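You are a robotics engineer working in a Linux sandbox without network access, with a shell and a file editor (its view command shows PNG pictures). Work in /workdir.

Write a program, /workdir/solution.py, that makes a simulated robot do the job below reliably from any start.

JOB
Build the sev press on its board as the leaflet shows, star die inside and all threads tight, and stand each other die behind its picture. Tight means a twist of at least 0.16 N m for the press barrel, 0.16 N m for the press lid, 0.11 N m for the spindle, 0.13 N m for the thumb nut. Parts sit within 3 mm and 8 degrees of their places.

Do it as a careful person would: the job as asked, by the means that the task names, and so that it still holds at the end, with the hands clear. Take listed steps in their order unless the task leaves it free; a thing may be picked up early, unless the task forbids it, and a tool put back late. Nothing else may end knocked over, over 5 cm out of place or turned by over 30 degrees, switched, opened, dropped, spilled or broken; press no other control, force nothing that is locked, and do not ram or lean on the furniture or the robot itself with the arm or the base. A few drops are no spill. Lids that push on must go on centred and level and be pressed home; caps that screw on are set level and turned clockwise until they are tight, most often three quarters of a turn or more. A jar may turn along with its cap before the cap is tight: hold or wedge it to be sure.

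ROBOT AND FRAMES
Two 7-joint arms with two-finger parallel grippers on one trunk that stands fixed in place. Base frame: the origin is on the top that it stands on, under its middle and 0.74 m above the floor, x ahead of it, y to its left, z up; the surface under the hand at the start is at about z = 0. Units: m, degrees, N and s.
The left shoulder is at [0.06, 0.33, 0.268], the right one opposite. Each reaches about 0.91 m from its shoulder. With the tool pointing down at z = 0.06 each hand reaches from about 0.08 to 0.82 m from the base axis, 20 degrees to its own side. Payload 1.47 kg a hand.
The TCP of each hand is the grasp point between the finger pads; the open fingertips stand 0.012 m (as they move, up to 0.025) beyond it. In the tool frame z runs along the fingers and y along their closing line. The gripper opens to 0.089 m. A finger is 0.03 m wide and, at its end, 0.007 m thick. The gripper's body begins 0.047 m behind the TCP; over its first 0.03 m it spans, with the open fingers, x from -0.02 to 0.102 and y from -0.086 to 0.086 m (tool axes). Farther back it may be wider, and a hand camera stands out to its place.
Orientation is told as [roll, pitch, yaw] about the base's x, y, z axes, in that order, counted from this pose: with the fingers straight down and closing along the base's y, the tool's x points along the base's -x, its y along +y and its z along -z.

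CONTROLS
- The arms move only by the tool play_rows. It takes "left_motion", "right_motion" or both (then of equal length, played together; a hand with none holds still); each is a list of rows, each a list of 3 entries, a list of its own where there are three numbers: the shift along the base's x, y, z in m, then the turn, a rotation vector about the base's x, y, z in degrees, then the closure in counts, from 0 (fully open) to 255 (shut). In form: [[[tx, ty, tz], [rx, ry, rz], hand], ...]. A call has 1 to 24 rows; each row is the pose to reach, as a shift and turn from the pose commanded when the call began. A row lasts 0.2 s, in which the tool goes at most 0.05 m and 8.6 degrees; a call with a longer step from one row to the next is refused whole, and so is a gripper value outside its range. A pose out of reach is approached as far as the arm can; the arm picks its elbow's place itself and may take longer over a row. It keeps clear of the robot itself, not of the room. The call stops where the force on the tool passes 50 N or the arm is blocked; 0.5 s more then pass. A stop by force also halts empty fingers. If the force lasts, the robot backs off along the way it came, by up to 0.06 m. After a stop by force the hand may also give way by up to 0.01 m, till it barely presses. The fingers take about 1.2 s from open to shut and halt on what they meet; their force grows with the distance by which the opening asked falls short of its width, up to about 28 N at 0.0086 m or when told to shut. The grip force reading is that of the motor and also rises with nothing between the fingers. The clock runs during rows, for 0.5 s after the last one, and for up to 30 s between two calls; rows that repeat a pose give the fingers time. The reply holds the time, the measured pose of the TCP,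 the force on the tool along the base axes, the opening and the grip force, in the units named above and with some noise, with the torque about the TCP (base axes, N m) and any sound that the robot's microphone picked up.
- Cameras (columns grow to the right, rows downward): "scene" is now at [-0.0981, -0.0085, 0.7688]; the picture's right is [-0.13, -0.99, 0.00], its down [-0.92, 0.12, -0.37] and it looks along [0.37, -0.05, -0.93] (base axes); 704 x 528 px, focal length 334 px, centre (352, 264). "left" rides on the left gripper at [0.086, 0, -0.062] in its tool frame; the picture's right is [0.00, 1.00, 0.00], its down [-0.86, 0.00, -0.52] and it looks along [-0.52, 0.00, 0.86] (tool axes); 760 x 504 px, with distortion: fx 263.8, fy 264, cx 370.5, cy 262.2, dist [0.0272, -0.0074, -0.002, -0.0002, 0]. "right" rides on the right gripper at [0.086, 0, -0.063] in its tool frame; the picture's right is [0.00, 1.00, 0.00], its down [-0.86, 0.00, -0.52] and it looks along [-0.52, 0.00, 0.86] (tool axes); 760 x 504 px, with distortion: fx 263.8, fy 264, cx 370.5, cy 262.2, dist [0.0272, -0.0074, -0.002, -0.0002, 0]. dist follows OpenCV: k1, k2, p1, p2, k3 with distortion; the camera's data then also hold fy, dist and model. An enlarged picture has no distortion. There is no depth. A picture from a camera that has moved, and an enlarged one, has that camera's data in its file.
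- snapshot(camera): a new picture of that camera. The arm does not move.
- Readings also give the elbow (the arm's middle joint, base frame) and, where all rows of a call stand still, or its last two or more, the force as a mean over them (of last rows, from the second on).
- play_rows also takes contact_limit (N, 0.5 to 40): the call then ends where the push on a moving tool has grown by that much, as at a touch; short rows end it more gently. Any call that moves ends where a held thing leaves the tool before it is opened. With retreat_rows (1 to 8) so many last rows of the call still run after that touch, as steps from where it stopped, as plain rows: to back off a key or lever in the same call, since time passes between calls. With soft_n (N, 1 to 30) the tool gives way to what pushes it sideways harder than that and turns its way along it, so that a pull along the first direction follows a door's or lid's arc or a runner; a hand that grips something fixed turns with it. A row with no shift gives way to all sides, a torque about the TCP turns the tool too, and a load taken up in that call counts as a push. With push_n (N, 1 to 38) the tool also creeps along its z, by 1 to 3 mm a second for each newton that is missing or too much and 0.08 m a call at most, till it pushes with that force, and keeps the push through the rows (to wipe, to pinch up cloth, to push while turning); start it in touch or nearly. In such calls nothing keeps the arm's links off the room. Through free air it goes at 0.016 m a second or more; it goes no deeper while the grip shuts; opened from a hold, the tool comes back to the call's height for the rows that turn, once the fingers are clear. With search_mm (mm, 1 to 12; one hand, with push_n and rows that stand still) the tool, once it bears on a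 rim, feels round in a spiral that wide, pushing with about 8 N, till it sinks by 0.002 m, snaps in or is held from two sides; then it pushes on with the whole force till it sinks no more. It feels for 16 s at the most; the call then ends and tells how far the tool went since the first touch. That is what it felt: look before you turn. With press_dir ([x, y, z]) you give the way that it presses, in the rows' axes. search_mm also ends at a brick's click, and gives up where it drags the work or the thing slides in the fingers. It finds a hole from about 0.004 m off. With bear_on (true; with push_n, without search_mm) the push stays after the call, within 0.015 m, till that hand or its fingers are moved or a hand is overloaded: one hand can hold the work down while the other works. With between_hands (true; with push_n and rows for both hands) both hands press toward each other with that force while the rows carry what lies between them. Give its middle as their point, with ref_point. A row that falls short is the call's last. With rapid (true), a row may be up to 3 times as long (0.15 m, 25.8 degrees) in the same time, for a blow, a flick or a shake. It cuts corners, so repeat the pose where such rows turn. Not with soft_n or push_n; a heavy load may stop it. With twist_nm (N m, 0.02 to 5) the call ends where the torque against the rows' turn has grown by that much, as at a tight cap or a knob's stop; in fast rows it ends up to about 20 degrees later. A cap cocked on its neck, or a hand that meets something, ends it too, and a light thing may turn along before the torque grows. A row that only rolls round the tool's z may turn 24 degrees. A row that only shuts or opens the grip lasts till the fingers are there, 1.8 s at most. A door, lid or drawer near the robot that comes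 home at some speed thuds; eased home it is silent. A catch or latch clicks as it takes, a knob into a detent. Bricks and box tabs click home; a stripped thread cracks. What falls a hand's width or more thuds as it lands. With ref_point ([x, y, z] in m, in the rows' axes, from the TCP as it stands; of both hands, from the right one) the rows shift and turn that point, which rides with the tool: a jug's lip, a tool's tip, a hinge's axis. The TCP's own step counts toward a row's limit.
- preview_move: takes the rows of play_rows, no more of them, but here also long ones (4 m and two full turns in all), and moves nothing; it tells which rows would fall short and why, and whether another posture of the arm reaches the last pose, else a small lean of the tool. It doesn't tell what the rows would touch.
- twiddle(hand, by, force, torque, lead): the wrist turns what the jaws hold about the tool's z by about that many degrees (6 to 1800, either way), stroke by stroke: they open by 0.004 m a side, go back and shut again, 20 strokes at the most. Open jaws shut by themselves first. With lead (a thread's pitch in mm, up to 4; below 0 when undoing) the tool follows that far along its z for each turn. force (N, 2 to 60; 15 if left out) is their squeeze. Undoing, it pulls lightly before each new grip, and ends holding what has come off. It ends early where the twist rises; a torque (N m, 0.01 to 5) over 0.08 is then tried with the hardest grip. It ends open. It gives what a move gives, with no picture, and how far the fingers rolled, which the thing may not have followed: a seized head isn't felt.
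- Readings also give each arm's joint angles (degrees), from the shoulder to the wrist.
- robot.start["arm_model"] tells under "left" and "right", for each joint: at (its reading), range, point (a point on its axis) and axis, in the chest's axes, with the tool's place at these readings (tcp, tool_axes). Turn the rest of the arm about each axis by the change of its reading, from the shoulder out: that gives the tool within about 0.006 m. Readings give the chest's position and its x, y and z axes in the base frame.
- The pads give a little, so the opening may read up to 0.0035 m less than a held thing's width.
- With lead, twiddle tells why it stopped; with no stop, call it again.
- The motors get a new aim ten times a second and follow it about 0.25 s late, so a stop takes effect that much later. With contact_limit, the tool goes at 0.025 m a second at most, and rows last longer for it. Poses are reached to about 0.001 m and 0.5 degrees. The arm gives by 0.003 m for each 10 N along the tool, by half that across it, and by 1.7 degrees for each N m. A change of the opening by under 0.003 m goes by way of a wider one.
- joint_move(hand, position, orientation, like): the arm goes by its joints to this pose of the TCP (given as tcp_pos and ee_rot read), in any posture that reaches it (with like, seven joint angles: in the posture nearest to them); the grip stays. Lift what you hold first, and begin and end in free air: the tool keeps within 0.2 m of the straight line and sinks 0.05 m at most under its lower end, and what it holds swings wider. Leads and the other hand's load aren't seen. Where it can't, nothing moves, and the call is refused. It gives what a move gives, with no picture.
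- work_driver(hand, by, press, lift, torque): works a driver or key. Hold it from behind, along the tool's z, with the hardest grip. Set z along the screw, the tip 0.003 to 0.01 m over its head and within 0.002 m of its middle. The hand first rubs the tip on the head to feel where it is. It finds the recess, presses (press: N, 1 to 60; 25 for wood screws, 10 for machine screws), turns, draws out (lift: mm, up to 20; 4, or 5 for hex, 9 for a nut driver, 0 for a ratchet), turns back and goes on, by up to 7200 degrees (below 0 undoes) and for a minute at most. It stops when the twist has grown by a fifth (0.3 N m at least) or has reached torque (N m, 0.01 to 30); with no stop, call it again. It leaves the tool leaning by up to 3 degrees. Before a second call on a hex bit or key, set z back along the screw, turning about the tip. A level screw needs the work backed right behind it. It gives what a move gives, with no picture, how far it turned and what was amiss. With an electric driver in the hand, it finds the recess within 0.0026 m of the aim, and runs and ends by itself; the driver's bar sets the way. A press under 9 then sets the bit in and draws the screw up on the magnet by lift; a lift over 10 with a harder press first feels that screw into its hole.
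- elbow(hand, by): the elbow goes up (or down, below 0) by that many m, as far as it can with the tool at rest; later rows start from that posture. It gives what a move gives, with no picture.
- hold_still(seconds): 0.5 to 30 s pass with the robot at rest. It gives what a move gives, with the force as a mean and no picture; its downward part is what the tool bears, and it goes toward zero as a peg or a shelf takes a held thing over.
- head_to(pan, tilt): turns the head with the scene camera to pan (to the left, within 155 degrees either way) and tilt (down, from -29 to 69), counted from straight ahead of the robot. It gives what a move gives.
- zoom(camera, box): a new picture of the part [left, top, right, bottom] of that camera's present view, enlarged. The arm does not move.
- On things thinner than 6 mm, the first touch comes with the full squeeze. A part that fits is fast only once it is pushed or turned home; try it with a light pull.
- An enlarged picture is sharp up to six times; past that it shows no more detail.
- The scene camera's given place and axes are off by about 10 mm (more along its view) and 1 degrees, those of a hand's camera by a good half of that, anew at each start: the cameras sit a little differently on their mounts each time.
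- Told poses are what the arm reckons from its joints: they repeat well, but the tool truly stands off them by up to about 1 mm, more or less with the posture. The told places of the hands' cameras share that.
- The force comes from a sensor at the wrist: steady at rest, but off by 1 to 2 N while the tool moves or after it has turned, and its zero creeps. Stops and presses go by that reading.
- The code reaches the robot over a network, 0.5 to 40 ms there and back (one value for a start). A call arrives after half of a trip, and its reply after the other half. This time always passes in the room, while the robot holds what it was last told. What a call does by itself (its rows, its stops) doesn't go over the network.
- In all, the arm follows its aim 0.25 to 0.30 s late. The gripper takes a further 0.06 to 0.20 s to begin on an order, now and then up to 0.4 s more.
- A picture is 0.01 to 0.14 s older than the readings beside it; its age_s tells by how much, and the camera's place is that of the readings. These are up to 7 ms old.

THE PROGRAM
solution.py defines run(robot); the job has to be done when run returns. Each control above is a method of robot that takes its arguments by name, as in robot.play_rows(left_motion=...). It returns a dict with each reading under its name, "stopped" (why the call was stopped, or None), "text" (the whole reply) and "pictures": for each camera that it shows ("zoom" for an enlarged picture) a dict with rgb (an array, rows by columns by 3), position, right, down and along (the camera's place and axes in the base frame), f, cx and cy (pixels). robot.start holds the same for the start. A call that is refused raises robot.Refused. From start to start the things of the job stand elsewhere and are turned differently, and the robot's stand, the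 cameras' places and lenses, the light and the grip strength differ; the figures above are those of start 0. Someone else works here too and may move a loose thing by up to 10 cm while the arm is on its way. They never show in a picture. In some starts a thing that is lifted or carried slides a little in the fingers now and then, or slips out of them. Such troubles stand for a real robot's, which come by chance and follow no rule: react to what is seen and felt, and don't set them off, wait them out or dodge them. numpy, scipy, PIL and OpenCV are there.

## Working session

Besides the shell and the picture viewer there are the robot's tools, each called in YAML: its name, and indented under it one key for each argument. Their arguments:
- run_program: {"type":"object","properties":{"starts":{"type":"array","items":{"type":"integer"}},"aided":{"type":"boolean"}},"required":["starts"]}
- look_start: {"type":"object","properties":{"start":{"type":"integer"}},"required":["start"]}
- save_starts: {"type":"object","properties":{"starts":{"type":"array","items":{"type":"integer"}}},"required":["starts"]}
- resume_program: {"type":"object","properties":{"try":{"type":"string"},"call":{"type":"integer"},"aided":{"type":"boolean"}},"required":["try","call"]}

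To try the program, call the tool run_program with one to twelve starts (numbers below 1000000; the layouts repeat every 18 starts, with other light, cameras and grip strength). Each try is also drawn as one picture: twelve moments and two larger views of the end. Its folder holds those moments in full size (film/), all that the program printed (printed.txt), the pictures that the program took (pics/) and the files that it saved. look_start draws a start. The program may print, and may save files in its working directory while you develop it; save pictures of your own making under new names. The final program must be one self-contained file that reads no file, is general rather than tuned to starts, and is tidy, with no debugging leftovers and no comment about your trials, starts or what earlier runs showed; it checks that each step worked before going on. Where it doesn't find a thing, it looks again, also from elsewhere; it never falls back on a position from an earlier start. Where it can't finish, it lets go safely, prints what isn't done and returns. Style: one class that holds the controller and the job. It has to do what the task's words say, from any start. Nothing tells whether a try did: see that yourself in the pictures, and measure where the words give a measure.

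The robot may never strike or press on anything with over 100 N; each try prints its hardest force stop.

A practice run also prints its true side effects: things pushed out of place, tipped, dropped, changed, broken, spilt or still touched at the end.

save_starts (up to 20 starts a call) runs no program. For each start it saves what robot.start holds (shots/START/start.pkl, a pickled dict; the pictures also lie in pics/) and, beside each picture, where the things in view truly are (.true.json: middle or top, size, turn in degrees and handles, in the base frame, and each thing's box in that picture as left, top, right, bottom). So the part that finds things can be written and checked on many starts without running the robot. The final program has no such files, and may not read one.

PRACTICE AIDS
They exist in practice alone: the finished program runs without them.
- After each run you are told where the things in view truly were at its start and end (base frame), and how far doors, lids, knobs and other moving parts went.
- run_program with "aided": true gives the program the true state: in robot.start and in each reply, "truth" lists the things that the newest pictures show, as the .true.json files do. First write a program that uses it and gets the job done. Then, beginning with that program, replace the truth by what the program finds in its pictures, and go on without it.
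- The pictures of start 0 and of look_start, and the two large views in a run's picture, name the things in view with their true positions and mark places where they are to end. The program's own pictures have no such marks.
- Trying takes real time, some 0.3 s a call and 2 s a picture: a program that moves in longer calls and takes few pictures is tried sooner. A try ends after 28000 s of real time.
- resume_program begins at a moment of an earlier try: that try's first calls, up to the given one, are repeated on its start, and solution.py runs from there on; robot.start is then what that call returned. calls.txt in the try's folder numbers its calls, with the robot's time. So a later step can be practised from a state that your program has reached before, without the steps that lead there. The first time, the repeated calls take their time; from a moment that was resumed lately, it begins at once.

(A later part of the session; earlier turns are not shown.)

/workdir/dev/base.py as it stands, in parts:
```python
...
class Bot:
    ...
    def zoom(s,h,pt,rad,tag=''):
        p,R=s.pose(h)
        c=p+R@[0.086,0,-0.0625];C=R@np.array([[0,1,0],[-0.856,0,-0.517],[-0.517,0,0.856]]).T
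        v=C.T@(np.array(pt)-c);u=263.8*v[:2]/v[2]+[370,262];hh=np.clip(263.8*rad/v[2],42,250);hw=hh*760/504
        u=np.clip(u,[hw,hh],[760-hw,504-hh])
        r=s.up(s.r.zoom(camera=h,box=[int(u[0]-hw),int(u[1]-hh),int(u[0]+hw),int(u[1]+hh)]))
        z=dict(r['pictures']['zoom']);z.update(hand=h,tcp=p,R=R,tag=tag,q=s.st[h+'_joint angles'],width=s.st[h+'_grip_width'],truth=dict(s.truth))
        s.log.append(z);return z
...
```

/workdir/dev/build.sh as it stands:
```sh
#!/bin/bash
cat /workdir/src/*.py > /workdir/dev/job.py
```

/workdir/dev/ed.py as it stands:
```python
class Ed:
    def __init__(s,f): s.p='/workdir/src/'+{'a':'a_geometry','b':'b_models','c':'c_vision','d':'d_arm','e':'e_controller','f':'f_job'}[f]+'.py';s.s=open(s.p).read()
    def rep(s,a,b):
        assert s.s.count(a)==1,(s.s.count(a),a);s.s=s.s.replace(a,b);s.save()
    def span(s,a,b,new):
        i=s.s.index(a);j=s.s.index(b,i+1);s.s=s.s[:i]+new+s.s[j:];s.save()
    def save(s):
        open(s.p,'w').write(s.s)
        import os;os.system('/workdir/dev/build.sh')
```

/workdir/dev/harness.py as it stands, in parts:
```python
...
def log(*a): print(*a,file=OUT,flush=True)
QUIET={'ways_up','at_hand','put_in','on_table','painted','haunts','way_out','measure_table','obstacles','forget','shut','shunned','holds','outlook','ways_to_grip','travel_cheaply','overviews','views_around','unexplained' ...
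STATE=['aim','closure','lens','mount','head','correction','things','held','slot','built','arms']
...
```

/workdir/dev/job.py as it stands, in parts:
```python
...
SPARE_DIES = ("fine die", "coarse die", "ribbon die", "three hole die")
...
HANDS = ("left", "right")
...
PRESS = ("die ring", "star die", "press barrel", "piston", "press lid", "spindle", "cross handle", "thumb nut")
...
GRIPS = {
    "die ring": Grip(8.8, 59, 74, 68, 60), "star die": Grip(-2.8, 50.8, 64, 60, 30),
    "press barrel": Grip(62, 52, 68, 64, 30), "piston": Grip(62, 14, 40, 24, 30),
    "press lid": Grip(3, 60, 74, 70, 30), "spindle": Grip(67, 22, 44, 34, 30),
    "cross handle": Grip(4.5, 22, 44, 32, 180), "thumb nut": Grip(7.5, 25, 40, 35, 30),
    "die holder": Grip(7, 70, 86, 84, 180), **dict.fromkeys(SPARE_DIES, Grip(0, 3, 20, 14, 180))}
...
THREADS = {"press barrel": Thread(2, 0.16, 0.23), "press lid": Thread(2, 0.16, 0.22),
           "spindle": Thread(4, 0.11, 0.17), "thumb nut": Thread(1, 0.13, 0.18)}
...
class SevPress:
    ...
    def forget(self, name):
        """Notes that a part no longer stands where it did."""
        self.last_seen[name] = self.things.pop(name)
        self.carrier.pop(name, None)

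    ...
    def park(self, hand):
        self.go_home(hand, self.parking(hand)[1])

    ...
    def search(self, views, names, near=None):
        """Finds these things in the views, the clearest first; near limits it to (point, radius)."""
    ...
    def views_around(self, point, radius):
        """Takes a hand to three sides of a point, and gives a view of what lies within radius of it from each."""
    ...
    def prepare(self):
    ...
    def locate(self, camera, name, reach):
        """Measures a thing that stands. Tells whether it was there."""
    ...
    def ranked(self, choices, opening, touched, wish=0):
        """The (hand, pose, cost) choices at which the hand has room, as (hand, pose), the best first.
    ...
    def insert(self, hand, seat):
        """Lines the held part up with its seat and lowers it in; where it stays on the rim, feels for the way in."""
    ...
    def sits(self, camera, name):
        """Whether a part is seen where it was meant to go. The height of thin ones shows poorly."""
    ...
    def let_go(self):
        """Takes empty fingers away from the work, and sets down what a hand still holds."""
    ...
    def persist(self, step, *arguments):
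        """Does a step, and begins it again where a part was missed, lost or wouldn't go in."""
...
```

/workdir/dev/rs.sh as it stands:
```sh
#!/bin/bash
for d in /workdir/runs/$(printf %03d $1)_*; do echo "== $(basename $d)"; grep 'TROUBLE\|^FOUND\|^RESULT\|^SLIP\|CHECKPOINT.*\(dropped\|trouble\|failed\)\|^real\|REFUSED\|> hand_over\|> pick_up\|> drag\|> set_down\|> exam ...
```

```bash
cd /workdir; head -6 runs/047_start111/printed.txt; grep -h -B1 -A1 "twidd.*'torque': 0\.[1-9]" runs/0*/out.txt | cut -c1-420 | head -20; cat > dev/exp.py <<'E'
import numpy as np
class X:
    def __init__(s,robot):
        s.r=robot;st=robot.start;s.h=min(('left','right'),key=lambda h:st[h+'_tcp_pos'][2]);s.show(st,'start')
    def show(s,r,tag):
        h=s.h;z=s.r.zoom(camera=h,box=[100,60,660,440]);t={x['name']:x['yaw'] for x in z.get('truth',[])}
        y=[t.get(n,np.nan) for n in('thumb nut','spindle','press lid','press barrel','die ring','press board')]
        extra=[l for l in r.get('text','').split('\n') if not l.startswith(('clock','left_','right_','chest','head pan','left joints allow','right joints allow'))]
        print(tag,'yaw',r[h+'_ee_rot'][2],'T',r[h+'_ft_torque'],'Fz',r[h+'_contact_force'][2],'w%.1f'%(1000*r[h+'_grip_width']),'rel',[round(a-b) for a,b in zip(y,y[1:]+[0])],' '.join(extra)[:230])
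    def rows(s,rows,tag='',**k):
        r=s.r.play_rows(**{s.h+'_motion':rows},**k);s.show(r,tag);return r
    def turn(s,step,n,rest=0,c=255,**k):
        return s.rows([[[0,0,0],[0,0,-step*min(i+1,n)],c] for i in range(n+rest)],'turn %gx%d %s'%(step,n,k),**k)
    def grip(s,c): return s.rows([[[0,0,0],[0,0,0],c]]*2,'grip%d'%c)
E
cat > solution.py <<'E'
import sys; sys.path.insert(0,'/workdir/dev')
from exp import *
def run(robot):
    x=X(robot);x.grip(255)
    for t in (0.1,0.13,0.16,0.19,0.22):
        x.turn(1.5,16,twist_nm=t);x.grip(150);x.turn(-3,4,c=150);x.grip(255)
E
```

```text
start yaw 147.7 T [-0.02, 0.02, 0.01] F [0.2, 0.1, 0.1] w34.4 [-138.0, -83.0, 96.0, 179.0, 124.0, 87.0, -94.0]
shut yaw 147.7 T [-0.02, 0.03, 0.0] F [0.5, 0.5, 0.3] w24.9 [-138.0, -83.0, 96.0, 179.0, 124.0, 87.0, -94.0]
0 yaw 146.5 T [0.0, 0.02, 0.09] F [0.3, -0.2, 0.5] w24.9 [-139.0, -84.0, 95.0, 178.0, 123.0, 86.0, -94.0]
1 yaw 145.1 T [0.01, 0.0, 0.08] F [0.3, 0.0, 0.3] w24.9 [-140.0, -85.0, 94.0, 177.0, 122.0, 85.0, -94.0]
2 yaw 143.7 T [0.02, -0.03, 0.09] F [0.9, 0.4, 0.1] w24.9 [-141.0, -86.0, 92.0, 176.0, 121.0, 84.0, -94.0]
3 yaw 142.0 T [0.01, -0.01, 0.13] F [0.5, 0.3, -0.1] w24.9 [-143.0, -87.0, 92.0, 175.0, 121.0, 84.0, -94.0]
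    TRUTH board (348.0 -126.3 0.1 y-93.6 t0.1,-0.0) {'centre': [0.349, -0.127, 0.012], 'yaw': -94.0, 'tilt': 0, 'foot_top_z': [0.0, 0.024]}
  #127 t212.3 twidd l {'by': 360, 'lead': 1.5, 'torque': 0.25, 'force': 25} p[352.4, -62.1, 112.0] r[0.3, -0.2, 29.9] F[1.75, 1.01, 0.28] Tz0.0 w65.5/0.1 q[-71, -23, 121, 121, 26, 50, -115] fingers rolled: 360.0 strokes: 3
    TRUTH press barrel (351.5 -61.2 27.4 y-60.0 t0.1,-0.7) {'centre': [0.353, -0.062, 0.073], 'yaw': 27.0, 'tilt': 0, 'foot_top_z': [0.025, 0.12]}
--
    TRUTH board (348.0 -126.3 0.1 y-93.6 t0.1,-0.0) {'centre': [0.349, -0.127, 0.012], 'yaw': -94.0, 'tilt': 0, 'foot_top_z': [0.0, 0.024]}
  #129 t240.7 twidd l {'by': 360, 'lead': 1.5, 'torque': 0.25, 'force': 25} p[352.6, -61.3, 110.9] r[0.4, -0.1, 30.1] F[1.63, 0.78, 0.13] Tz0.0 w65.5/0.0 q[-69, -25, 119, 120, 28, 51, -117] fingers rolled: 360.0 strokes: 3
    TRUTH press barrel (351.4 -60.4 26.3 y-59.8 t0.2,-0.7) {'centre': [0.353, -0.062, 0.071], 'yaw': 27.0, 'tilt': 0, 'foot_top_z': [0.023, 0.118]}
--
    TRUTH board (348.0 -126.3 0.1 y-93.6 t0.1,-0.0) {'centre': [0.349, -0.127, 0.012], 'yaw': -94.0, 'tilt': 0, 'foot_top_z': [0.0, 0.024]}
  #131 t266.0 twidd l {'by': 360, 'lead': 1.5, 'torque': 0.25, 'force': 25} p[352.7, -61.4, 109.6] r[-0.2, -0.6, 82.6] F[0.75, 0.17, 0.04] Tz0.0 w65.5/0.0 q[-62, -34, 109, 120, 39, 55, -71] fingers rolled: 186.0 strokes: 3 stopped: the twist at the wrist rose to the torque asked for
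    TRUTH press barrel (352.2 -61.1 25.0 y-7.3 t0.0,-0.7) {'centre': [0.353, -0.062, 0.07], 'yaw': -153.0, 'tilt': 0, 'foot_top_z': [0.022, 0.117]}
--
    TRUTH board (348.0 -126.3 0.1 y-93.6 t0.1,-0.0) {'centre': [0.349, -0.127, 0.012], 'yaw': -94.0, 'tilt': 0, 'foot_top_z': [0.0, 0.024]}
  #133 t278.5 twidd l {'by': 360, 'lead': 1.5, 'torque': 0.25, 'force': 25} p[353.2, -60.9, 109.3] r[-0.1, -0.5, 72.5] F[1.12, 0.48, 0.17] Tz0.0 w64.3/0.0 q[-63, -32, 111, 120, 37, 54, -80] fingers rolled: 2.0 strokes: 2 stopped: the twist at the wrist rose to the torque asked for
    TRUTH press barrel (352.6 -60.6 24.7 y-17.4 t0.0,-0.7) {'centre': [0.353, -0.062, 0.07], 'yaw': -153.0, 'tilt': 0, 'foot_top_z': [0.022, 0.117]}
--
    TRUTH board (348.0 -126.3 0.1 y-93.6 t0.1,-0.0) {'centre': [0.349, -0.127, 0.012], 'yaw': -94.0, 'tilt': 0, 'foot_top_z': [0.0, 0.024]}
  #135 t291.2 twidd l {'by': 360, 'lead': 1.5, 'torque': 0.25, 'force': 25} p[354.2, -60.6, 109.6] r[-0.3, -0.7, 56.9] F[1.14, 0.37, 0.07] Tz0.0 w66.0/0.0 q[-64, -30, 113, 120, 34, 52, -94] fingers rolled: 8.0 strokes: 2 stopped: the twist at the wrist rose to the torque asked for
    TRUTH press barrel (354.1 -60.1 25.0 y-33.0 t-0.4,-0.7) {'centre': [0.354, -0.062, 0.07], 'yaw': -154.0, 'tilt': 0, 'foot_top_z': [0.022, 0.117]}
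--
```

resume_program:
  try: "045_start111"
  call: 451
  aided: true

```text
start 111: the program ran to its end; ended at 1052 s after 43 calls; force stops 0; side effects: sev nut is still touched; picture: runs/048_start111/film.png
truly, at the start (base frame, m): press board middle [0.349, -0.127, 0.012], turned -94.0 degrees; die ring middle [0.484, 0.241, 0.01], turned 98.0 degrees; fine die middle [0.302, -0.324, 0.029], turned -85.0 degrees; coarse die middle [0.182, -0.334, 0.029], turned -85.0 degrees; ribbon die middle [0.362, -0.318, 0.029], turned -85.0 degrees; three hole die middle [0.242, -0.329, 0.029], turned -85.0 degrees; star die middle [0.178, -0.474, 0.026], turned -82.0 degrees; piston middle [0.232, -0.103, 0.037], turned 9.0 degrees; cross handle middle [0.356, 0.159, 0.008], turned -88.0 degrees; press barrel middle [0.133, 0.091, 0.048], turned 77.0 degrees; press lid middle [0.225, 0.246, 0.014], turned 118.0 degrees; spindle middle [0.258, -0.463, 0.062], turned -82.0 degrees; thumb nut middle [0.253, 0.107, 0.01], turned -166.0 degrees; sev press leaflet middle [0.551, -0.12, 0.133], turned -94.0 degrees; parts holder middle [0.218, -0.468, 0.02], turned -82.0 degrees; die holder middle [0.272, -0.326, 0.009], turned -85.0 degrees
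truly, at the end (base frame, m): press board middle [0.341, -0.128, 0.012], turned -94.0 degrees; die ring middle [0.346, -0.063, 0.026], turned 84.0 degrees; fine die middle [0.379, -0.156, 0.036], turned 86.0 degrees; coarse die middle [0.375, -0.222, 0.036], turned -94.0 degrees; ribbon die middle [0.322, -0.152, 0.035], turned 87.0 degrees; three hole die middle [0.318, -0.219, 0.035], turned 86.0 degrees; cross handle middle [0.346, -0.063, 0.182], turned -92.0 degrees; press barrel middle [0.346, -0.063, 0.07], turned 121.0 degrees; press lid middle [0.346, -0.063, 0.12], turned 176.0 degrees; spindle middle [0.346, -0.063, 0.147], turned 87.0 degrees; thumb nut middle [0.346, -0.063, 0.196], turned -152.0 degrees; sev press leaflet middle [0.551, -0.12, 0.133], turned -94.0 degrees; die holder middle [0.302, -0.327, 0.009], turned -85.0 degrees; header post middle [0.363, 0.79, 0.099], turned -90.0 degrees
z 0.5 w24.9 rel [-234, -83, 55, 37, 181, -94] 
turn 1.5x16 {'twist_nm': 0.1} yaw 144.9 T [0.0, -0.02, -0.03] Fz 0.2 w24.9 rel [-233, -83, 54, 37, 179, -94] stopped in row 3 (right hand): the torque grew by the amount asked; the commanded pose is now the measured one
grip150 yaw 145.0 T [0.0, 0.02, -0.01] Fz 0.2 w36.9 rel [-233, -83, 54, 37, 179, -94] 
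turn -3x4 {} yaw 157.1 T [-0.01, -0.02, 0.01] Fz -0.2 w36.9 rel [-233, -83, 54, 37, 179, -94] 
grip255 yaw 157.0 T [0.04, -0.02, 0.0] Fz -0.3 w24.3 rel [-233, -83, 54, 37, 179, -94] 
turn 1.5x16 {'twist_nm': 0.13} yaw 154.9 T [0.0, 0.01, -0.07] Fz 0.2 w24.9 rel [-235, -83, 55, 37, 178, -94] stopped in row 3 (right hand): the torque grew by the amount asked; the commanded pose is now the measured one
grip150 yaw 155.4 T [-0.03, 0.0, 0.0] Fz 0.1 w36.9 rel [-234, -83, 55, 37, 178, -94] 
turn -3x4 {} yaw 167.2 T [-0.03, -0.04, 0.0] Fz 0.0 w36.9 rel [-234, -83, 55, 37, 178, -94] 
grip255 yaw 167.2 T [-0.05, 0.01, 0.0] Fz 0.4 w24.9 rel [-234, -83, 55, 37, 178, -94] 
turn 1.5x16 {'twist_nm': 0.16} yaw 153.0 T [0.02, -0.03, -0.06] Fz 0.0 w24.9 rel [-235, -84, 55, 37, 178, -94] stopped in row 10 (right hand): the torque grew by the amount asked; the commanded pose is now the measured one
grip150 yaw 153.0 T [0.01, 0.02, -0.01] Fz 0.1 w36.5 rel [-235, -84, 55, 37, 178, -94] 
turn -3x4 {} yaw 165.0 T [0.02, -0.02, 0.0] Fz -0.3 w36.5 rel [-235, -84, 55, 37, 178, -94] 
grip255 yaw 165.0 T [0.02, 0.0, -0.01] Fz -0.2 w24.9 rel [-235, -84, 55, 37, 178, -94] 
turn 1.5x16 {'twist_nm': 0.19} yaw 150.2 T [0.02, 0.02, -0.04] Fz 0.0 w24.9 rel [-236, -85, 55, 37, 178, -94] stopped in row 11 (right hand): the torque grew by the amount asked; the commanded pose is now the measured one
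grip150 yaw 150.2 T [-0.02, 0.0, -0.01] Fz 0.2 w36.5 rel [-235, -86, 55, 37, 178, -94] 
turn -3x4 {} yaw 162.6 T [0.0, -0.02, 0.01] Fz -0.4 w36.5 rel [-235, -86, 55, 37, 178, -94] 
grip255 yaw 162.6 T [0.04, -0.01, 0.01] Fz -0.2 w24.9 rel [-235, -86, 55, 37, 178, -94] 
turn 1.5x16 {'twist_nm': 0.22} yaw 143.1 T [-0.02, 0.0, -0.08] Fz 0.3 w24.9 rel [-239, -89, 55, 37, 178, -94] stopped in row 15 (right hand): the torque grew by the amount asked; the commanded pose is now the measured one
grip150 yaw 143.6 T [-0.02, 0.01, -0.02] Fz 0.2 w36.5 rel [-239, -89, 55, 37, 178, -94] 
turn -3x4 {} yaw 155.6 T [-0.01, 0.01, -0.02] Fz 0.1 w36.5 rel [-239, -89, 55, 37, 178, -94] 
grip255 yaw 155.6 T [0.01, 0.04, -0.03] Fz 0.2 w24.9 rel [-239, -89, 55, 37, 178, -94]
```

```bash
cd /workdir; cat > solution.py <<'E'
import sys; sys.path.insert(0,'/workdir/dev')
from exp import *
def run(robot):
    x=X(robot);x.turn(5.07,10,c=155);x.rows([[[0,0,-0.002*(i+1)],[0,0,0],171] for i in range(7)],'down',contact_limit=4)
    x.turn(1,8,c=171)
    for i in range(19):
        r=x.turn(1,1,rest=2,c=171)
        if r[x.h+'_ft_torque'][2]>0.3: break
E
python3 - <<'E'
import re,glob
for nm in ('spindle','press lid'):
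  for f in sorted(glob.glob('runs/04[23]*/out.txt'))[:14]:
    L=open(f).read().split('\n')
    for i,l in enumerate(L):
        if '> tighten' in l and nm in l:
            s=[];j=i+1
            while j<len(L) and L[j].lstrip().startswith('#') and 'play_' in L[j]:
                m=re.search(r'Tz(\S+) w(\S+)/(\S+)',L[j]);s.append((float(m[1]),m[2],m[3]));j+=1
            z=float(re.search(r'Tz(\S+)',[x for x in L[:i] if 'Tz' in x][-1])[1])
            if s: print(nm,f[5:16],'g',s[0][2],' '.join('%d'%round(100*(x[0]-z)) for x in s[:-2]))
E
```

```text
spindle 042_start66 g 25.2 3 7 8 14 15 18
spindle 042_start69 g 28.1 1 10 18
spindle 042_start72 g 20.7 1 3 7 13 18
spindle 042_start73 g 21.6 -1 7 13 15 15 17
spindle 042_start75 g 27.8 3 4 11 12 19
spindle 042_start76 g 25.5 2 10 13 14 15 17
spindle 042_start77 g 28.1 -1 8 17
spindle 043_start78 g 27.8 4 8 18
spindle 043_start79 g 27.7 -2 14 12 18
press lid 042_start66 g 24.7 0 0 11 18 20 22
press lid 042_start69 g 28.0 1 2 17 25
press lid 042_start72 g 20.6 0 -1 8 16 18 28
press lid 042_start73 g 21.9 0 -1 12 23
press lid 042_start75 g 27.4 0 0 9 18 24
press lid 042_start76 g 24.3 0 0 15 25
press lid 042_start77 g 27.4 0 1 8 8 28
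press lid 043_start78 g 27.8 1 0 10 23
press lid 043_start79 g 27.4 -1 -1 14 24
```

resume_program:
  try: "045_start111"
  call: 451
  aided: true

```text
start 111: the program ran to its end; ended at 1043 s after 45 calls; force stops 0; side effects: sev handle is still touched; picture: runs/049_start111/film.png
truly, at the start (base frame, m): press board middle [0.349, -0.127, 0.012], turned -94.0 degrees; die ring middle [0.484, 0.241, 0.01], turned 98.0 degrees; fine die middle [0.302, -0.324, 0.029], turned -85.0 degrees; coarse die middle [0.182, -0.334, 0.029], turned -85.0 degrees; ribbon die middle [0.362, -0.318, 0.029], turned -85.0 degrees; three hole die middle [0.242, -0.329, 0.029], turned -85.0 degrees; star die middle [0.178, -0.474, 0.026], turned -82.0 degrees; piston middle [0.232, -0.103, 0.037], turned 9.0 degrees; cross handle middle [0.356, 0.159, 0.008], turned -88.0 degrees; press barrel middle [0.133, 0.091, 0.048], turned 77.0 degrees; press lid middle [0.225, 0.246, 0.014], turned 118.0 degrees; spindle middle [0.258, -0.463, 0.062], turned -82.0 degrees; thumb nut middle [0.253, 0.107, 0.01], turned -166.0 degrees; sev press leaflet middle [0.551, -0.12, 0.133], turned -94.0 degrees; parts holder middle [0.218, -0.468, 0.02], turned -82.0 degrees; die holder middle [0.272, -0.326, 0.009], turned -85.0 degrees
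truly, at the end (base frame, m): press board middle [0.341, -0.128, 0.012], turned -94.0 degrees; die ring middle [0.346, -0.063, 0.026], turned 84.0 degrees; fine die middle [0.379, -0.156, 0.036], turned 86.0 degrees; coarse die middle [0.375, -0.222, 0.036], turned -94.0 degrees; ribbon die middle [0.322, -0.152, 0.035], turned 87.0 degrees; three hole die middle [0.318, -0.219, 0.035], turned 86.0 degrees; cross handle middle [0.346, -0.063, 0.182], turned -94.0 degrees; press barrel middle [0.346, -0.063, 0.07], turned 120.0 degrees; press lid middle [0.346, -0.063, 0.12], turned 175.0 degrees; spindle middle [0.346, -0.063, 0.147], turned 86.0 degrees; thumb nut middle [0.346, -0.063, 0.196], turned -148.0 degrees; sev press leaflet middle [0.551, -0.12, 0.133], turned -94.0 degrees; die holder middle [0.302, -0.327, 0.009], turned -85.0 degrees; header post middle [0.363, 0.79, 0.099], turned -90.0 degrees
start yaw 147.7 T [-0.02, 0.02, 0.01] Fz 0.1 w34.4 rel [-234, -83, 55, 37, 181, -94] 
turn 5.07x10 {} yaw 97.1 T [-0.13, 0.08, -0.02] Fz 1.3 w34.4 rel [-234, -83, 55, 37, 181, -94] 
down yaw 97.1 T [0.0, 0.03, 0.01] Fz 0.1 w28.9 rel [-234, -83, 55, 37, 181, -94] 
turn 1x8 {} yaw 89.2 T [0.02, 0.04, 0.01] Fz 0.3 w28.9 rel [-234, -83, 55, 37, 181, -94] 
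turn 1x1 {} yaw 88.2 T [-0.02, 0.01, 0.01] Fz 0.2 w28.9 rel [-234, -83, 55, 37, 181, -94] 
turn 1x1 {} yaw 87.2 T [-0.01, 0.01, -0.01] Fz 0.6 w29.3 rel [-234, -83, 55, 37, 181, -94] 
turn 1x1 {} yaw 86.1 T [-0.02, 0.04, 0.0] Fz 0.4 w29.3 rel [-234, -83, 55, 37, 181, -94] 
turn 1x1 {} yaw 85.2 T [-0.02, 0.02, 0.0] Fz 0.6 w29.3 rel [-234, -83, 55, 37, 181, -94] 
turn 1x1 {} yaw 84.2 T [-0.01, 0.05, 0.02] Fz 0.3 w29.6 rel [-234, -83, 55, 37, 181, -94] 
turn 1x1 {} yaw 83.3 T [-0.03, 0.05, 0.07] Fz 0.6 w30.0 rel [-234, -83, 55, 37, 181, -94] 
turn 1x1 {} yaw 82.4 T [-0.03, 0.04, 0.06] Fz 0.7 w30.0 rel [-234, -83, 55, 37, 180, -94] 
turn 1x1 {} yaw 81.3 T [-0.03, 0.05, 0.08] Fz 0.6 w30.0 rel [-234, -83, 55, 37, 179, -94] 
turn 1x1 {} yaw 80.4 T [-0.05, 0.05, 0.07] Fz 0.8 w30.0 rel [-233, -83, 54, 37, 179, -94] 
turn 1x1 {} yaw 79.5 T [-0.03, 0.03, 0.09] Fz 0.7 w30.4 rel [-234, -83, 55, 37, 178, -94] 
turn 1x1 {} yaw 78.3 T [0.0, 0.08, 0.11] Fz 0.9 w30.8 rel [-233, -83, 54, 37, 178, -94] 
turn 1x1 {} yaw 77.5 T [0.0, 0.1, 0.17] Fz 0.9 w30.8 rel [-234, -83, 54, 37, 178, -94] 
turn 1x1 {} yaw 76.3 T [-0.08, 0.06, 0.17] Fz 0.9 w30.8 rel [-234, -84, 54, 37, 178, -94] 
turn 1x1 {} yaw 75.6 T [-0.04, 0.05, 0.16] Fz 1.0 w30.8 rel [-234, -85, 54, 37, 178, -94] 
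turn 1x1 {} yaw 74.4 T [-0.04, 0.09, 0.16] Fz 0.7 w30.8 rel [-234, -86, 54, 37, 178, -94] 
turn 1x1 {} yaw 73.6 T [-0.06, 0.1, 0.17] Fz 0.8 w30.8 rel [-233, -87, 54, 37, 178, -94] 
turn 1x1 {} yaw 72.3 T [-0.06, 0.08, 0.16] Fz 0.9 w30.8 rel [-234, -88, 54, 37, 178, -94] 
turn 1x1 {} yaw 71.6 T [-0.05, 0.07, 0.17] Fz 0.8 w31.2 rel [-233, -89, 54, 37, 178, -94] 
turn 1x1 {} yaw 70.5 T [-0.08, 0.11, 0.19] Fz 0.7 w31.2 rel [-234, -89, 55, 36, 178, -94]
```

```bash
cd /workdir/dev; python3 - <<'E'
from ed import Ed
f=Ed('f')
f.rep('''            if len(twists) > 12 and max(twists[-8:]) <= max(twists[:-8]) and sorted(twists)[-2] > thread.tight:
''','''            if len(twists) > 12 and max(twists[-8:]) <= max(twists[:-8]) and sorted(twists)[-2] > max(thread.tight, 0.15):
''')
f.span('    def build(self):','def run(robot):','''    def add(self, name):
        """Fits a part. The job goes on without a spare die that can't be fitted, but not without a part of the press."""
        try:
            self.persist(self.fit, name)
            self.built.append(name)
        except RuntimeError as trouble:
            if name in PRESS:
                raise
            print(f"Going on without the {name}: {trouble}.")
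            self.let_go()

    def inspect(self):
        """The dies that were stood in their slots but show there neither from the head nor from close by."""
        for hand in HANDS:
            self.park(hand)
        self.locate("scene", "board", 0.005)
        doubtful = [name for name in self.built if name in SPARE_DIES and not self.sits("scene", name)]
        return [name for name in doubtful
                if not any(self.locate(view["name"], "board", 0.008) and self.sits(view["name"], name)
                           for view in self.views_around(self.things[name][:3, 3], 0.17))]

    def build(self):
        self.prepare()
        self.persist(self.draw_out)
        for name in SPARE_DIES + PRESS:
            self.add(name)
        for name in self.inspect():
            print(f"Setback: the {name} doesn't show in its slot any more.")
            self.built.remove(name)
            self.forget(name)
            self.add(name)

    def work(self):
        """Does the job as far as it can be done, takes the hands away and tells what is left."""
        troubles = RuntimeError, LookupError, ValueError, cv2.error, self.robot.Refused
        try:
            self.build()
        except troubles as trouble:
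            print(f"Stopped: {trouble}.")
        for step in (self.let_go, lambda: self.park("left"), lambda: self.park("right")):
            with contextlib.suppress(*troubles):
                step()
        left = [name for name in SPARE_DIES + PRESS if name not in self.built]
        print("Not fitted: " + ", ".join(left) + "." if left else "The press is built and the dies stand in their slots.")


''')
f.rep('''            choices = self.ranked(choices, GRIPS[name].leaving, ["board", *set(PRESS) & set(self.built)], 60 * (name in THREADS))
''','''            beneath = [part for part in self.built if part in PRESS and name in PRESS]
            choices = self.ranked(choices, GRIPS[name].leaving, ["board", *beneath], 60 * (name in THREADS))
''')
E
cd ..
printf "import sys; sys.path.insert(0,'/workdir/dev')\nfrom full import run\n" > solution.py; sed -i "s/'work','build'}/'work','build','add'}/" dev/harness.py
```

```text
(no output)
```

run_program:
  starts: [104,110,112,113]
  aided: true

```text
start 104: the program ran to its end; ended at 1122 s after 573 calls; force stops 0; side effects: none; picture: runs/050_start104/film.png
truly, at the start (base frame, m): press board middle [0.323, -0.063, 0.012], turned 8.0 degrees; die ring middle [0.406, 0.126, 0.01], turned -8.0 degrees; fine die middle [0.277, -0.206, 0.029], turned -93.0 degrees; coarse die middle [0.157, -0.199, 0.029], turned -93.0 degrees; ribbon die middle [0.337, -0.21, 0.029], turned -93.0 degrees; three hole die middle [0.217, -0.203, 0.029], turned -93.0 degrees; star die middle [0.366, -0.371, 0.026], turned -79.0 degrees; piston middle [0.176, 0.165, 0.037], turned -43.0 degrees; cross handle middle [0.28, 0.109, 0.008], turned 89.0 degrees; press barrel middle [0.281, 0.386, 0.048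], turned -96.0 degrees; press lid middle [0.396, 0.247, 0.014], turned -158.0 degrees; spindle middle [0.444, -0.355, 0.062], turned -79.0 degrees; thumb nut middle [0.485, 0.11, 0.01], turned 135.0 degrees; parts holder middle [0.405, -0.363, 0.02], turned -79.0 degrees; die holder middle [0.247, -0.205, 0.009], turned -93.0 degrees; sev press leaflet middle [0.652, -0.098, 0.133], turned -91.0 degrees
truly, at the end (base frame, m): press board middle [0.323, -0.063, 0.012], turned 9.0 degrees; die ring middle [0.259, -0.072, 0.026], turned -54.0 degrees; fine die middle [0.343, -0.02, 0.036], turned 9.0 degrees; coarse die middle [0.408, -0.01, 0.035], turned 9.0 degrees; ribbon die middle [0.351, -0.076, 0.036], turned -171.0 degrees; three hole die middle [0.417, -0.066, 0.036], turned 8.0 degrees; star die middle [0.259, -0.072, 0.021], turned 101.0 degrees; cross handle middle [0.26, -0.072, 0.182], turned 9.0 degrees; press barrel middle [0.259, -0.072, 0.07], turned -90.0 degrees; press lid middle [0.259, -0.072, 0.12], turned -135.0 degrees; spindle middle [0.259, -0.072, 0.147], turned 10.0 degrees; thumb nut middle [0.259, -0.072, 0.196], turned 161.0 degrees; parts holder middle [0.405, -0.363, 0.02], turned -79.0 degrees; die holder middle [0.247, -0.205, 0.009], turned -93.0 degrees

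start 110: the program ran to its end; ended at 1202 s after 570 calls; force stops 0; side effects: none; picture: runs/050_start110/film.png
truly, at the start (base frame, m): press board middle [0.311, 0.012, 0.012], turned -112.0 degrees; die ring middle [0.298, 0.338, 0.01], turned -17.0 degrees; fine die middle [0.34, -0.215, 0.029], turned -66.0 degrees; coarse die middle [0.231, -0.264, 0.029], turned -66.0 degrees; ribbon die middle [0.395, -0.19, 0.029], turned -66.0 degrees; three hole die middle [0.286, -0.24, 0.029], turned -66.0 degrees; star die middle [0.26, -0.363, 0.026], turned -94.0 degrees; piston middle [0.147, 0.216, 0.037], turned 174.0 degrees; cross handle middle [0.324, 0.195, 0.008], turned 3.0 degrees; press barrel middle [0.487, 0.343, 0.048], turned 177.0 degrees; press lid middle [0.497, 0.04, 0.014], turned 83.0 degrees; spindle middle [0.34, -0.368, 0.062], turned -94.0 degrees; thumb nut middle [0.257, 0.253, 0.01], turned 160.0 degrees; die holder middle [0.313, -0.227, 0.009], turned -66.0 degrees; sev press leaflet middle [0.658, 0.003, 0.133], turned -94.0 degrees; parts holder middle [0.3, -0.366, 0.02], turned -94.0 degrees
truly, at the end (base frame, m): press board middle [0.311, 0.012, 0.012], turned -112.0 degrees; die ring middle [0.335, 0.072, 0.026], turned -54.0 degrees; fine die middle [0.34, -0.026, 0.036], turned -112.0 degrees; coarse die middle [0.315, -0.088, 0.036], turned -112.0 degrees; ribbon die middle [0.286, -0.005, 0.036], turned 68.0 degrees; three hole die middle [0.261, -0.067, 0.036], turned -112.0 degrees; cross handle middle [0.336, 0.072, 0.182], turned -113.0 degrees; press barrel middle [0.335, 0.072, 0.07], turned -157.0 degrees; press lid middle [0.335, 0.072, 0.119], turned 153.0 degrees; spindle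 middle [0.335, 0.072, 0.147], turned 68.0 degrees; thumb nut middle [0.335, 0.072, 0.196], turned -144.0 degrees; parts holder middle [0.3, -0.366, 0.02], turned -94.0 degrees; die holder middle [0.313, -0.227, 0.009], turned -66.0 degrees

start 112: the program ran to its end; ended at 1149 s after 568 calls; force stops 0; side effects: none; picture: runs/050_start112/film.png
truly, at the start (base frame, m): press board middle [0.306, 0.065, 0.012], turned -97.0 degrees; die ring middle [0.448, 0.078, 0.01], turned -179.0 degrees; fine die middle [0.417, -0.139, 0.029], turned -97.0 degrees; coarse die middle [0.298, -0.125, 0.029], turned -97.0 degrees; ribbon die middle [0.477, -0.147, 0.029], turned -97.0 degrees; three hole die middle [0.358, -0.132, 0.029], turned -97.0 degrees; star die middle [0.294, -0.277, 0.026], turned -95.0 degrees; piston middle [0.371, 0.518, 0.037], turned -129.0 degrees; cross handle middle [0.422, 0.245, 0.008], turned 8.0 degrees; press barrel middle [0.268, 0.34, 0.048], turned 169.0 degrees; press lid middle [0.359, 0.343, 0.014], turned 128.0 degrees; spindle middle [0.373, -0.283, 0.062], turned -95.0 degrees; thumb nut middle [0.204, 0.335, 0.01], turned -54.0 degrees; die holder middle [0.388, -0.136, 0.009], turned -97.0 degrees; parts holder middle [0.333, -0.28, 0.02], turned -95.0 degrees; sev press leaflet middle [0.639, 0.177, 0.133], turned -94.0 degrees
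truly, at the end (base frame, m): press board middle [0.306, 0.065, 0.012], turned -97.0 degrees; die ring middle [0.313, 0.129, 0.026], turned -159.0 degrees; fine die middle [0.343, 0.035, 0.035], turned -96.0 degrees; coarse die middle [0.335, -0.032, 0.036], turned -96.0 degrees; ribbon die middle [0.286, 0.042, 0.036], turned -96.0 degrees; three hole die middle [0.278, -0.025, 0.036], turned -97.0 degrees; piston middle [0.313, 0.13, 0.059], turned 170.0 degrees; cross handle middle [0.313, 0.129, 0.182], turned -99.0 degrees; press barrel middle [0.313, 0.129, 0.07], turned -148.0 degrees; press lid middle [0.313, 0.129, 0.12], turned 170.0 degrees; spindle middle [0.313, 0.129, 0.147], turned -8.0 degrees; thumb nut middle [0.313, 0.129, 0.196], turned -58.0 degrees; parts holder middle [0.336, -0.281, 0.02], turned -94.0 degrees

start 113: the program ran to its end; ended at 998 s after 479 calls; force stops 0; side effects: none; picture: runs/050_start113/film.png
truly, at the start (base frame, m): press board middle [0.365, -0.197, 0.012], turned -96.0 degrees; die ring middle [0.137, 0.146, 0.01], turned -53.0 degrees; fine die middle [0.383, -0.429, 0.029], turned -77.0 degrees; coarse die middle [0.266, -0.456, 0.029], turned -77.0 degrees; ribbon die middle [0.442, -0.416, 0.029], turned -77.0 degrees; three hole die middle [0.325, -0.443, 0.029], turned -77.0 degrees; star die middle [0.436, -0.569, 0.026], turned -91.0 degrees; piston middle [0.233, -0.121, 0.037], turned -57.0 degrees; cross handle middle [0.464, 0.046, 0.008], turned 161.0 degrees; press barrel middle [0.097, 0.016, 0.048], turned -48.0 degrees; press lid middle [0.322, 0.153, 0.014], turned 74.0 degrees; spindle middle [0.516, -0.57, 0.062], turned -91.0 degrees; thumb nut middle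 [0.22, -0.014, 0.01], turned 161.0 degrees; die holder middle [0.354, -0.436, 0.009], turned -77.0 degrees; parts holder middle [0.476, -0.57, 0.02], turned -91.0 degrees; sev press leaflet middle [0.647, -0.267, 0.133], turned -96.0 degrees
truly, at the end (base frame, m): press board middle [0.365, -0.197, 0.012], turned -96.0 degrees; die ring middle [0.372, -0.132, 0.026], turned -99.0 degrees; fine die middle [0.403, -0.226, 0.036], turned 84.0 degrees; coarse die middle [0.395, -0.293, 0.036], turned 84.0 degrees; ribbon die middle [0.346, -0.22, 0.035], turned 84.0 degrees; three hole die middle [0.339, -0.286, 0.036], turned 84.0 degrees; star die middle [0.372, -0.133, 0.021], turned 84.0 degrees; piston middle [0.372, -0.132, 0.059], turned -45.0 degrees; cross handle middle [0.373, -0.132, 0.182], turned 84.0 degrees; press barrel middle [0.372, -0.132, 0.07], turned 24.0 degrees; press lid middle [0.372, -0.132, 0.12], turned 100.0 degrees; spindle middle [0.372, -0.132, 0.147], turned -8.0 degrees; thumb nut middle [0.372, -0.132, 0.196], turned -160.0 degrees; die holder middle [0.354, -0.436, 0.009], turned -77.0 degrees; parts holder middle [0.476, -0.57, 0.02], turned -91.0 degrees; organic garam masala box middle [0.218, 0.7, 0.055], turned -92.0 degrees
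```

```bash
cd /workdir; dev/rs.sh 50 | sed 's/PRINT The [a-z ]* is tight at //g' | cut -c1-700; echo; grep -A22 "> inspect" runs/050_start104/out.txt | grep -v "^  #\|= measure" | cut -c1-150; for k in 110 112; do echo == $k; grep -B7 "TROUBLE.*fell short" runs/050_start$k/out.txt | cut -c1-330; done
```

```text
== 050_start104
slipped;68;PRINT Setback: the fine die slipped out of the fingers.;4 ex;0.25 N m.;0.25 N m.;0.18 N m.;0.18 N m.;DONE;real 1422;
== 050_start110
TROUBLE star die ('the right arm fell short');183;PRINT Setback: the right arm fell short.;0.25 N m.;0.27 N m.;0.19 N m.;slipped;440;PRINT Setback: the cross handle slipped out of the fingers.;ex;slipped;469;PRINT Setback: the cross handle slipped out of the fingers.;ex;0.18 N m.;DONE;real 1640;
== 050_start112
slipped;184;2 PRINT Setback: the star die slipped out of the fingers.;ex;pick;TROUBLE star die ("the star die doesn't go in");244;PRINT Setback: the star die doesn't go in.;set_down left;ex;pick;TROUBLE barrel ('the left arm fell short');294;PRINT Setback: the left arm fell short.;0.27 N m.;0.25 N m.;0.19 N m.;TROUBLE thumb nut ('the right arm fell short');492;PRINT Setback: the right arm fell short.;0.19 N m.;DONE;real 1454;
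== 050_start113
slipped;112;PRINT Setback: the ribbon die slipped out of the fingers.;2 ex;pick;0.28 N m.;0.26 N m.;0.17 N m.;0.19 N m.;DONE;real 1318;

> inspect
 > sits scene fine die
 < sits True
 > sits scene coarse die
 < sits True
 > sits scene ribbon die
 < sits False
 > sits scene three hole die
 < sits True
 > sits right ribbon die
 < sits True
< inspect []
== 110
  #177 t262.0 joint l  p[340.1, 459.9, 349.6] r[-0.2, 0.1, -154.9] F[-0.2, 0.1, 0.2] Tz-0.02 w67.6/0.1 q[-25, -33, 0, 127, 0, 86, 0]
  #178 t263.7 play_ r2  p[340.0, -459.8, 349.8] r[-0.1, 0.2, 155.1] F[0.03, 0.51, -0.11] Tz-0.01 w63.2/0.1 q[-26, -33, 1, 127, 0, 86, 0]
  #180 t269.1 play_ r24  p[268.0, -364.2, 349.7] r[0.4, 0.1, -33.6] F[-0.6, 0.5, -0.5] Tz0.06 w63.2/0.1 q[-75, -68, 28, 134, 28, 109, 159]
  #181 t272.1 play_ r10  p[259.4, -362.8, 139.2] r[0.3, 0.1, -33.4] F[-0.34, 1.09, -0.29] Tz0.06 w63.2/0.0 q[-50, -70, 41, 171, 40, 77, 170]
    < hover [right (0.0 0.0 19.7 y-120.0 t-0.1,0.1)]
    = measure v182 star die (258.5 -363.4 25.6 y-93.3 t0.1,0.1) -> [(258.3 -363.2 25.7 y-93.3 t0.1,0.1) 0.972]
  #183 t273.3 play_ r8  p[259.6, -362.9, 122.5] r[0.3, 0.1, -33.4] F[-0.4, 0.7, -0.2] Tz0.06 w63.2/0.1 q[-52, -70, 46, 172, 45, 76, 168] right hand out of reach, approached as far as the arm can: row 2 (row 2: the arm would meet the robot's body; short by 0.017 m and 0.0 degrees)
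TROUBLE star die LookupError('the right arm fell short')
== 112
    < hover [left (0.0 0.0 84.3 y-0.0 t-0.2,0.2)]
    = measure v290 press barrel (268.1 339.8 0.0 y-9.6 t-0.2,-0.1) -> [(268.4 340.4 0.4 y-7.3 t-0.2,-0.1) 0.9014]
  #291 t422.4 play_ l5  p[268.2, 339.1, 122.7] r[0.0, -0.1, 172.7] F[-0.13, 0.19, 0.11] Tz0.0 w67.6/0.0 q[-115, 101, 119, 167, -64, 107, 46]
    = measure v292 press barrel (268.4 340.4 0.4 y-7.3 t-0.2,-0.1) -> [(268.5 340.5 0.3 y-11.1 t-0.2,-0.1) 0.9577]
  #293 t424.1 play_ l5  p[268.5, 340.5, 117.0] r[0.0, 0.0, 169.2] F[-0.13, -0.26, -0.05] Tz0.0 w67.6/0.0 q[-117, 99, 118, 168, -64, 104, 41]
    > close_in left press barrel (0.0 0.0 84.3 y-0.0 t-0.2,0.2) 52
  #294 t425.8 play_ l10 {'contact_limit': 6} p[269.0, 340.0, 103.6] r[0.2, 0.1, 168.7] F[-0.3, 0.4, 0.2] Tz-0.01 w67.6/0.1 q[-112, 113, 113, 168, -72, 117, 45] left hand out of reach, approached as far as the arm can: row 4 (row 4: the arm would meet the robot's body; short by 0.005 m and 0.0 degrees)
TROUBLE press barrel LookupError('the left arm fell short')
--
  #486 t896.2 play_ r2  p[340.6, -459.9, 349.8] r[0.1, 0.0, 155.1] F[-0.13, 0.04, 0.14] Tz0.01 w39.6/0.0 q[-24, -33, 0, 127, 0, 86, 0]
  #487 preview right hand would fall short: row 5 (row 5: the arm would meet the robot's body; short by 0.015 m and 0.0 degrees; no clear posture
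  #488 preview right hand would fall short: row 5 (row 5: the arm would meet the robot's body; short by 0.019 m and 0.0 degrees; no clear posture
  #490 t902.1 play_ r23  p[203.5, 334.9, 140.5] r[-0.2, -0.1, -139.6] F[-0.58, 0.76, -0.11] Tz0.0 w39.6/0.0 q[-80, -57, 135, 58, 37, 78, 22]
    < hover [right (0.0 0.0 32.4 y60.0 t0.1,0.0)]
    = measure v491 thumb nut (203.6 335.3 0.0 y-19.5 t0.1,0.0) -> [(203.6 336.4 0.1 y-19.5 t0.1,0.0) 0.9368]
  #492 t904.3 play_ r8  p[203.6, 335.4, 78.7] r[-0.2, -0.1, -139.6] F[-0.2, 0.0, 0.0] Tz0.0 w39.6/0.0 q[-98, -52, 173, 64, 6, 64, 34] right hand out of reach, approached as far as the arm can: row 4 (row 4: the arm would meet the other arm; short by 0.009 m and 0.0 degrees)
TROUBLE thumb nut LookupError('the right arm fell short')
```

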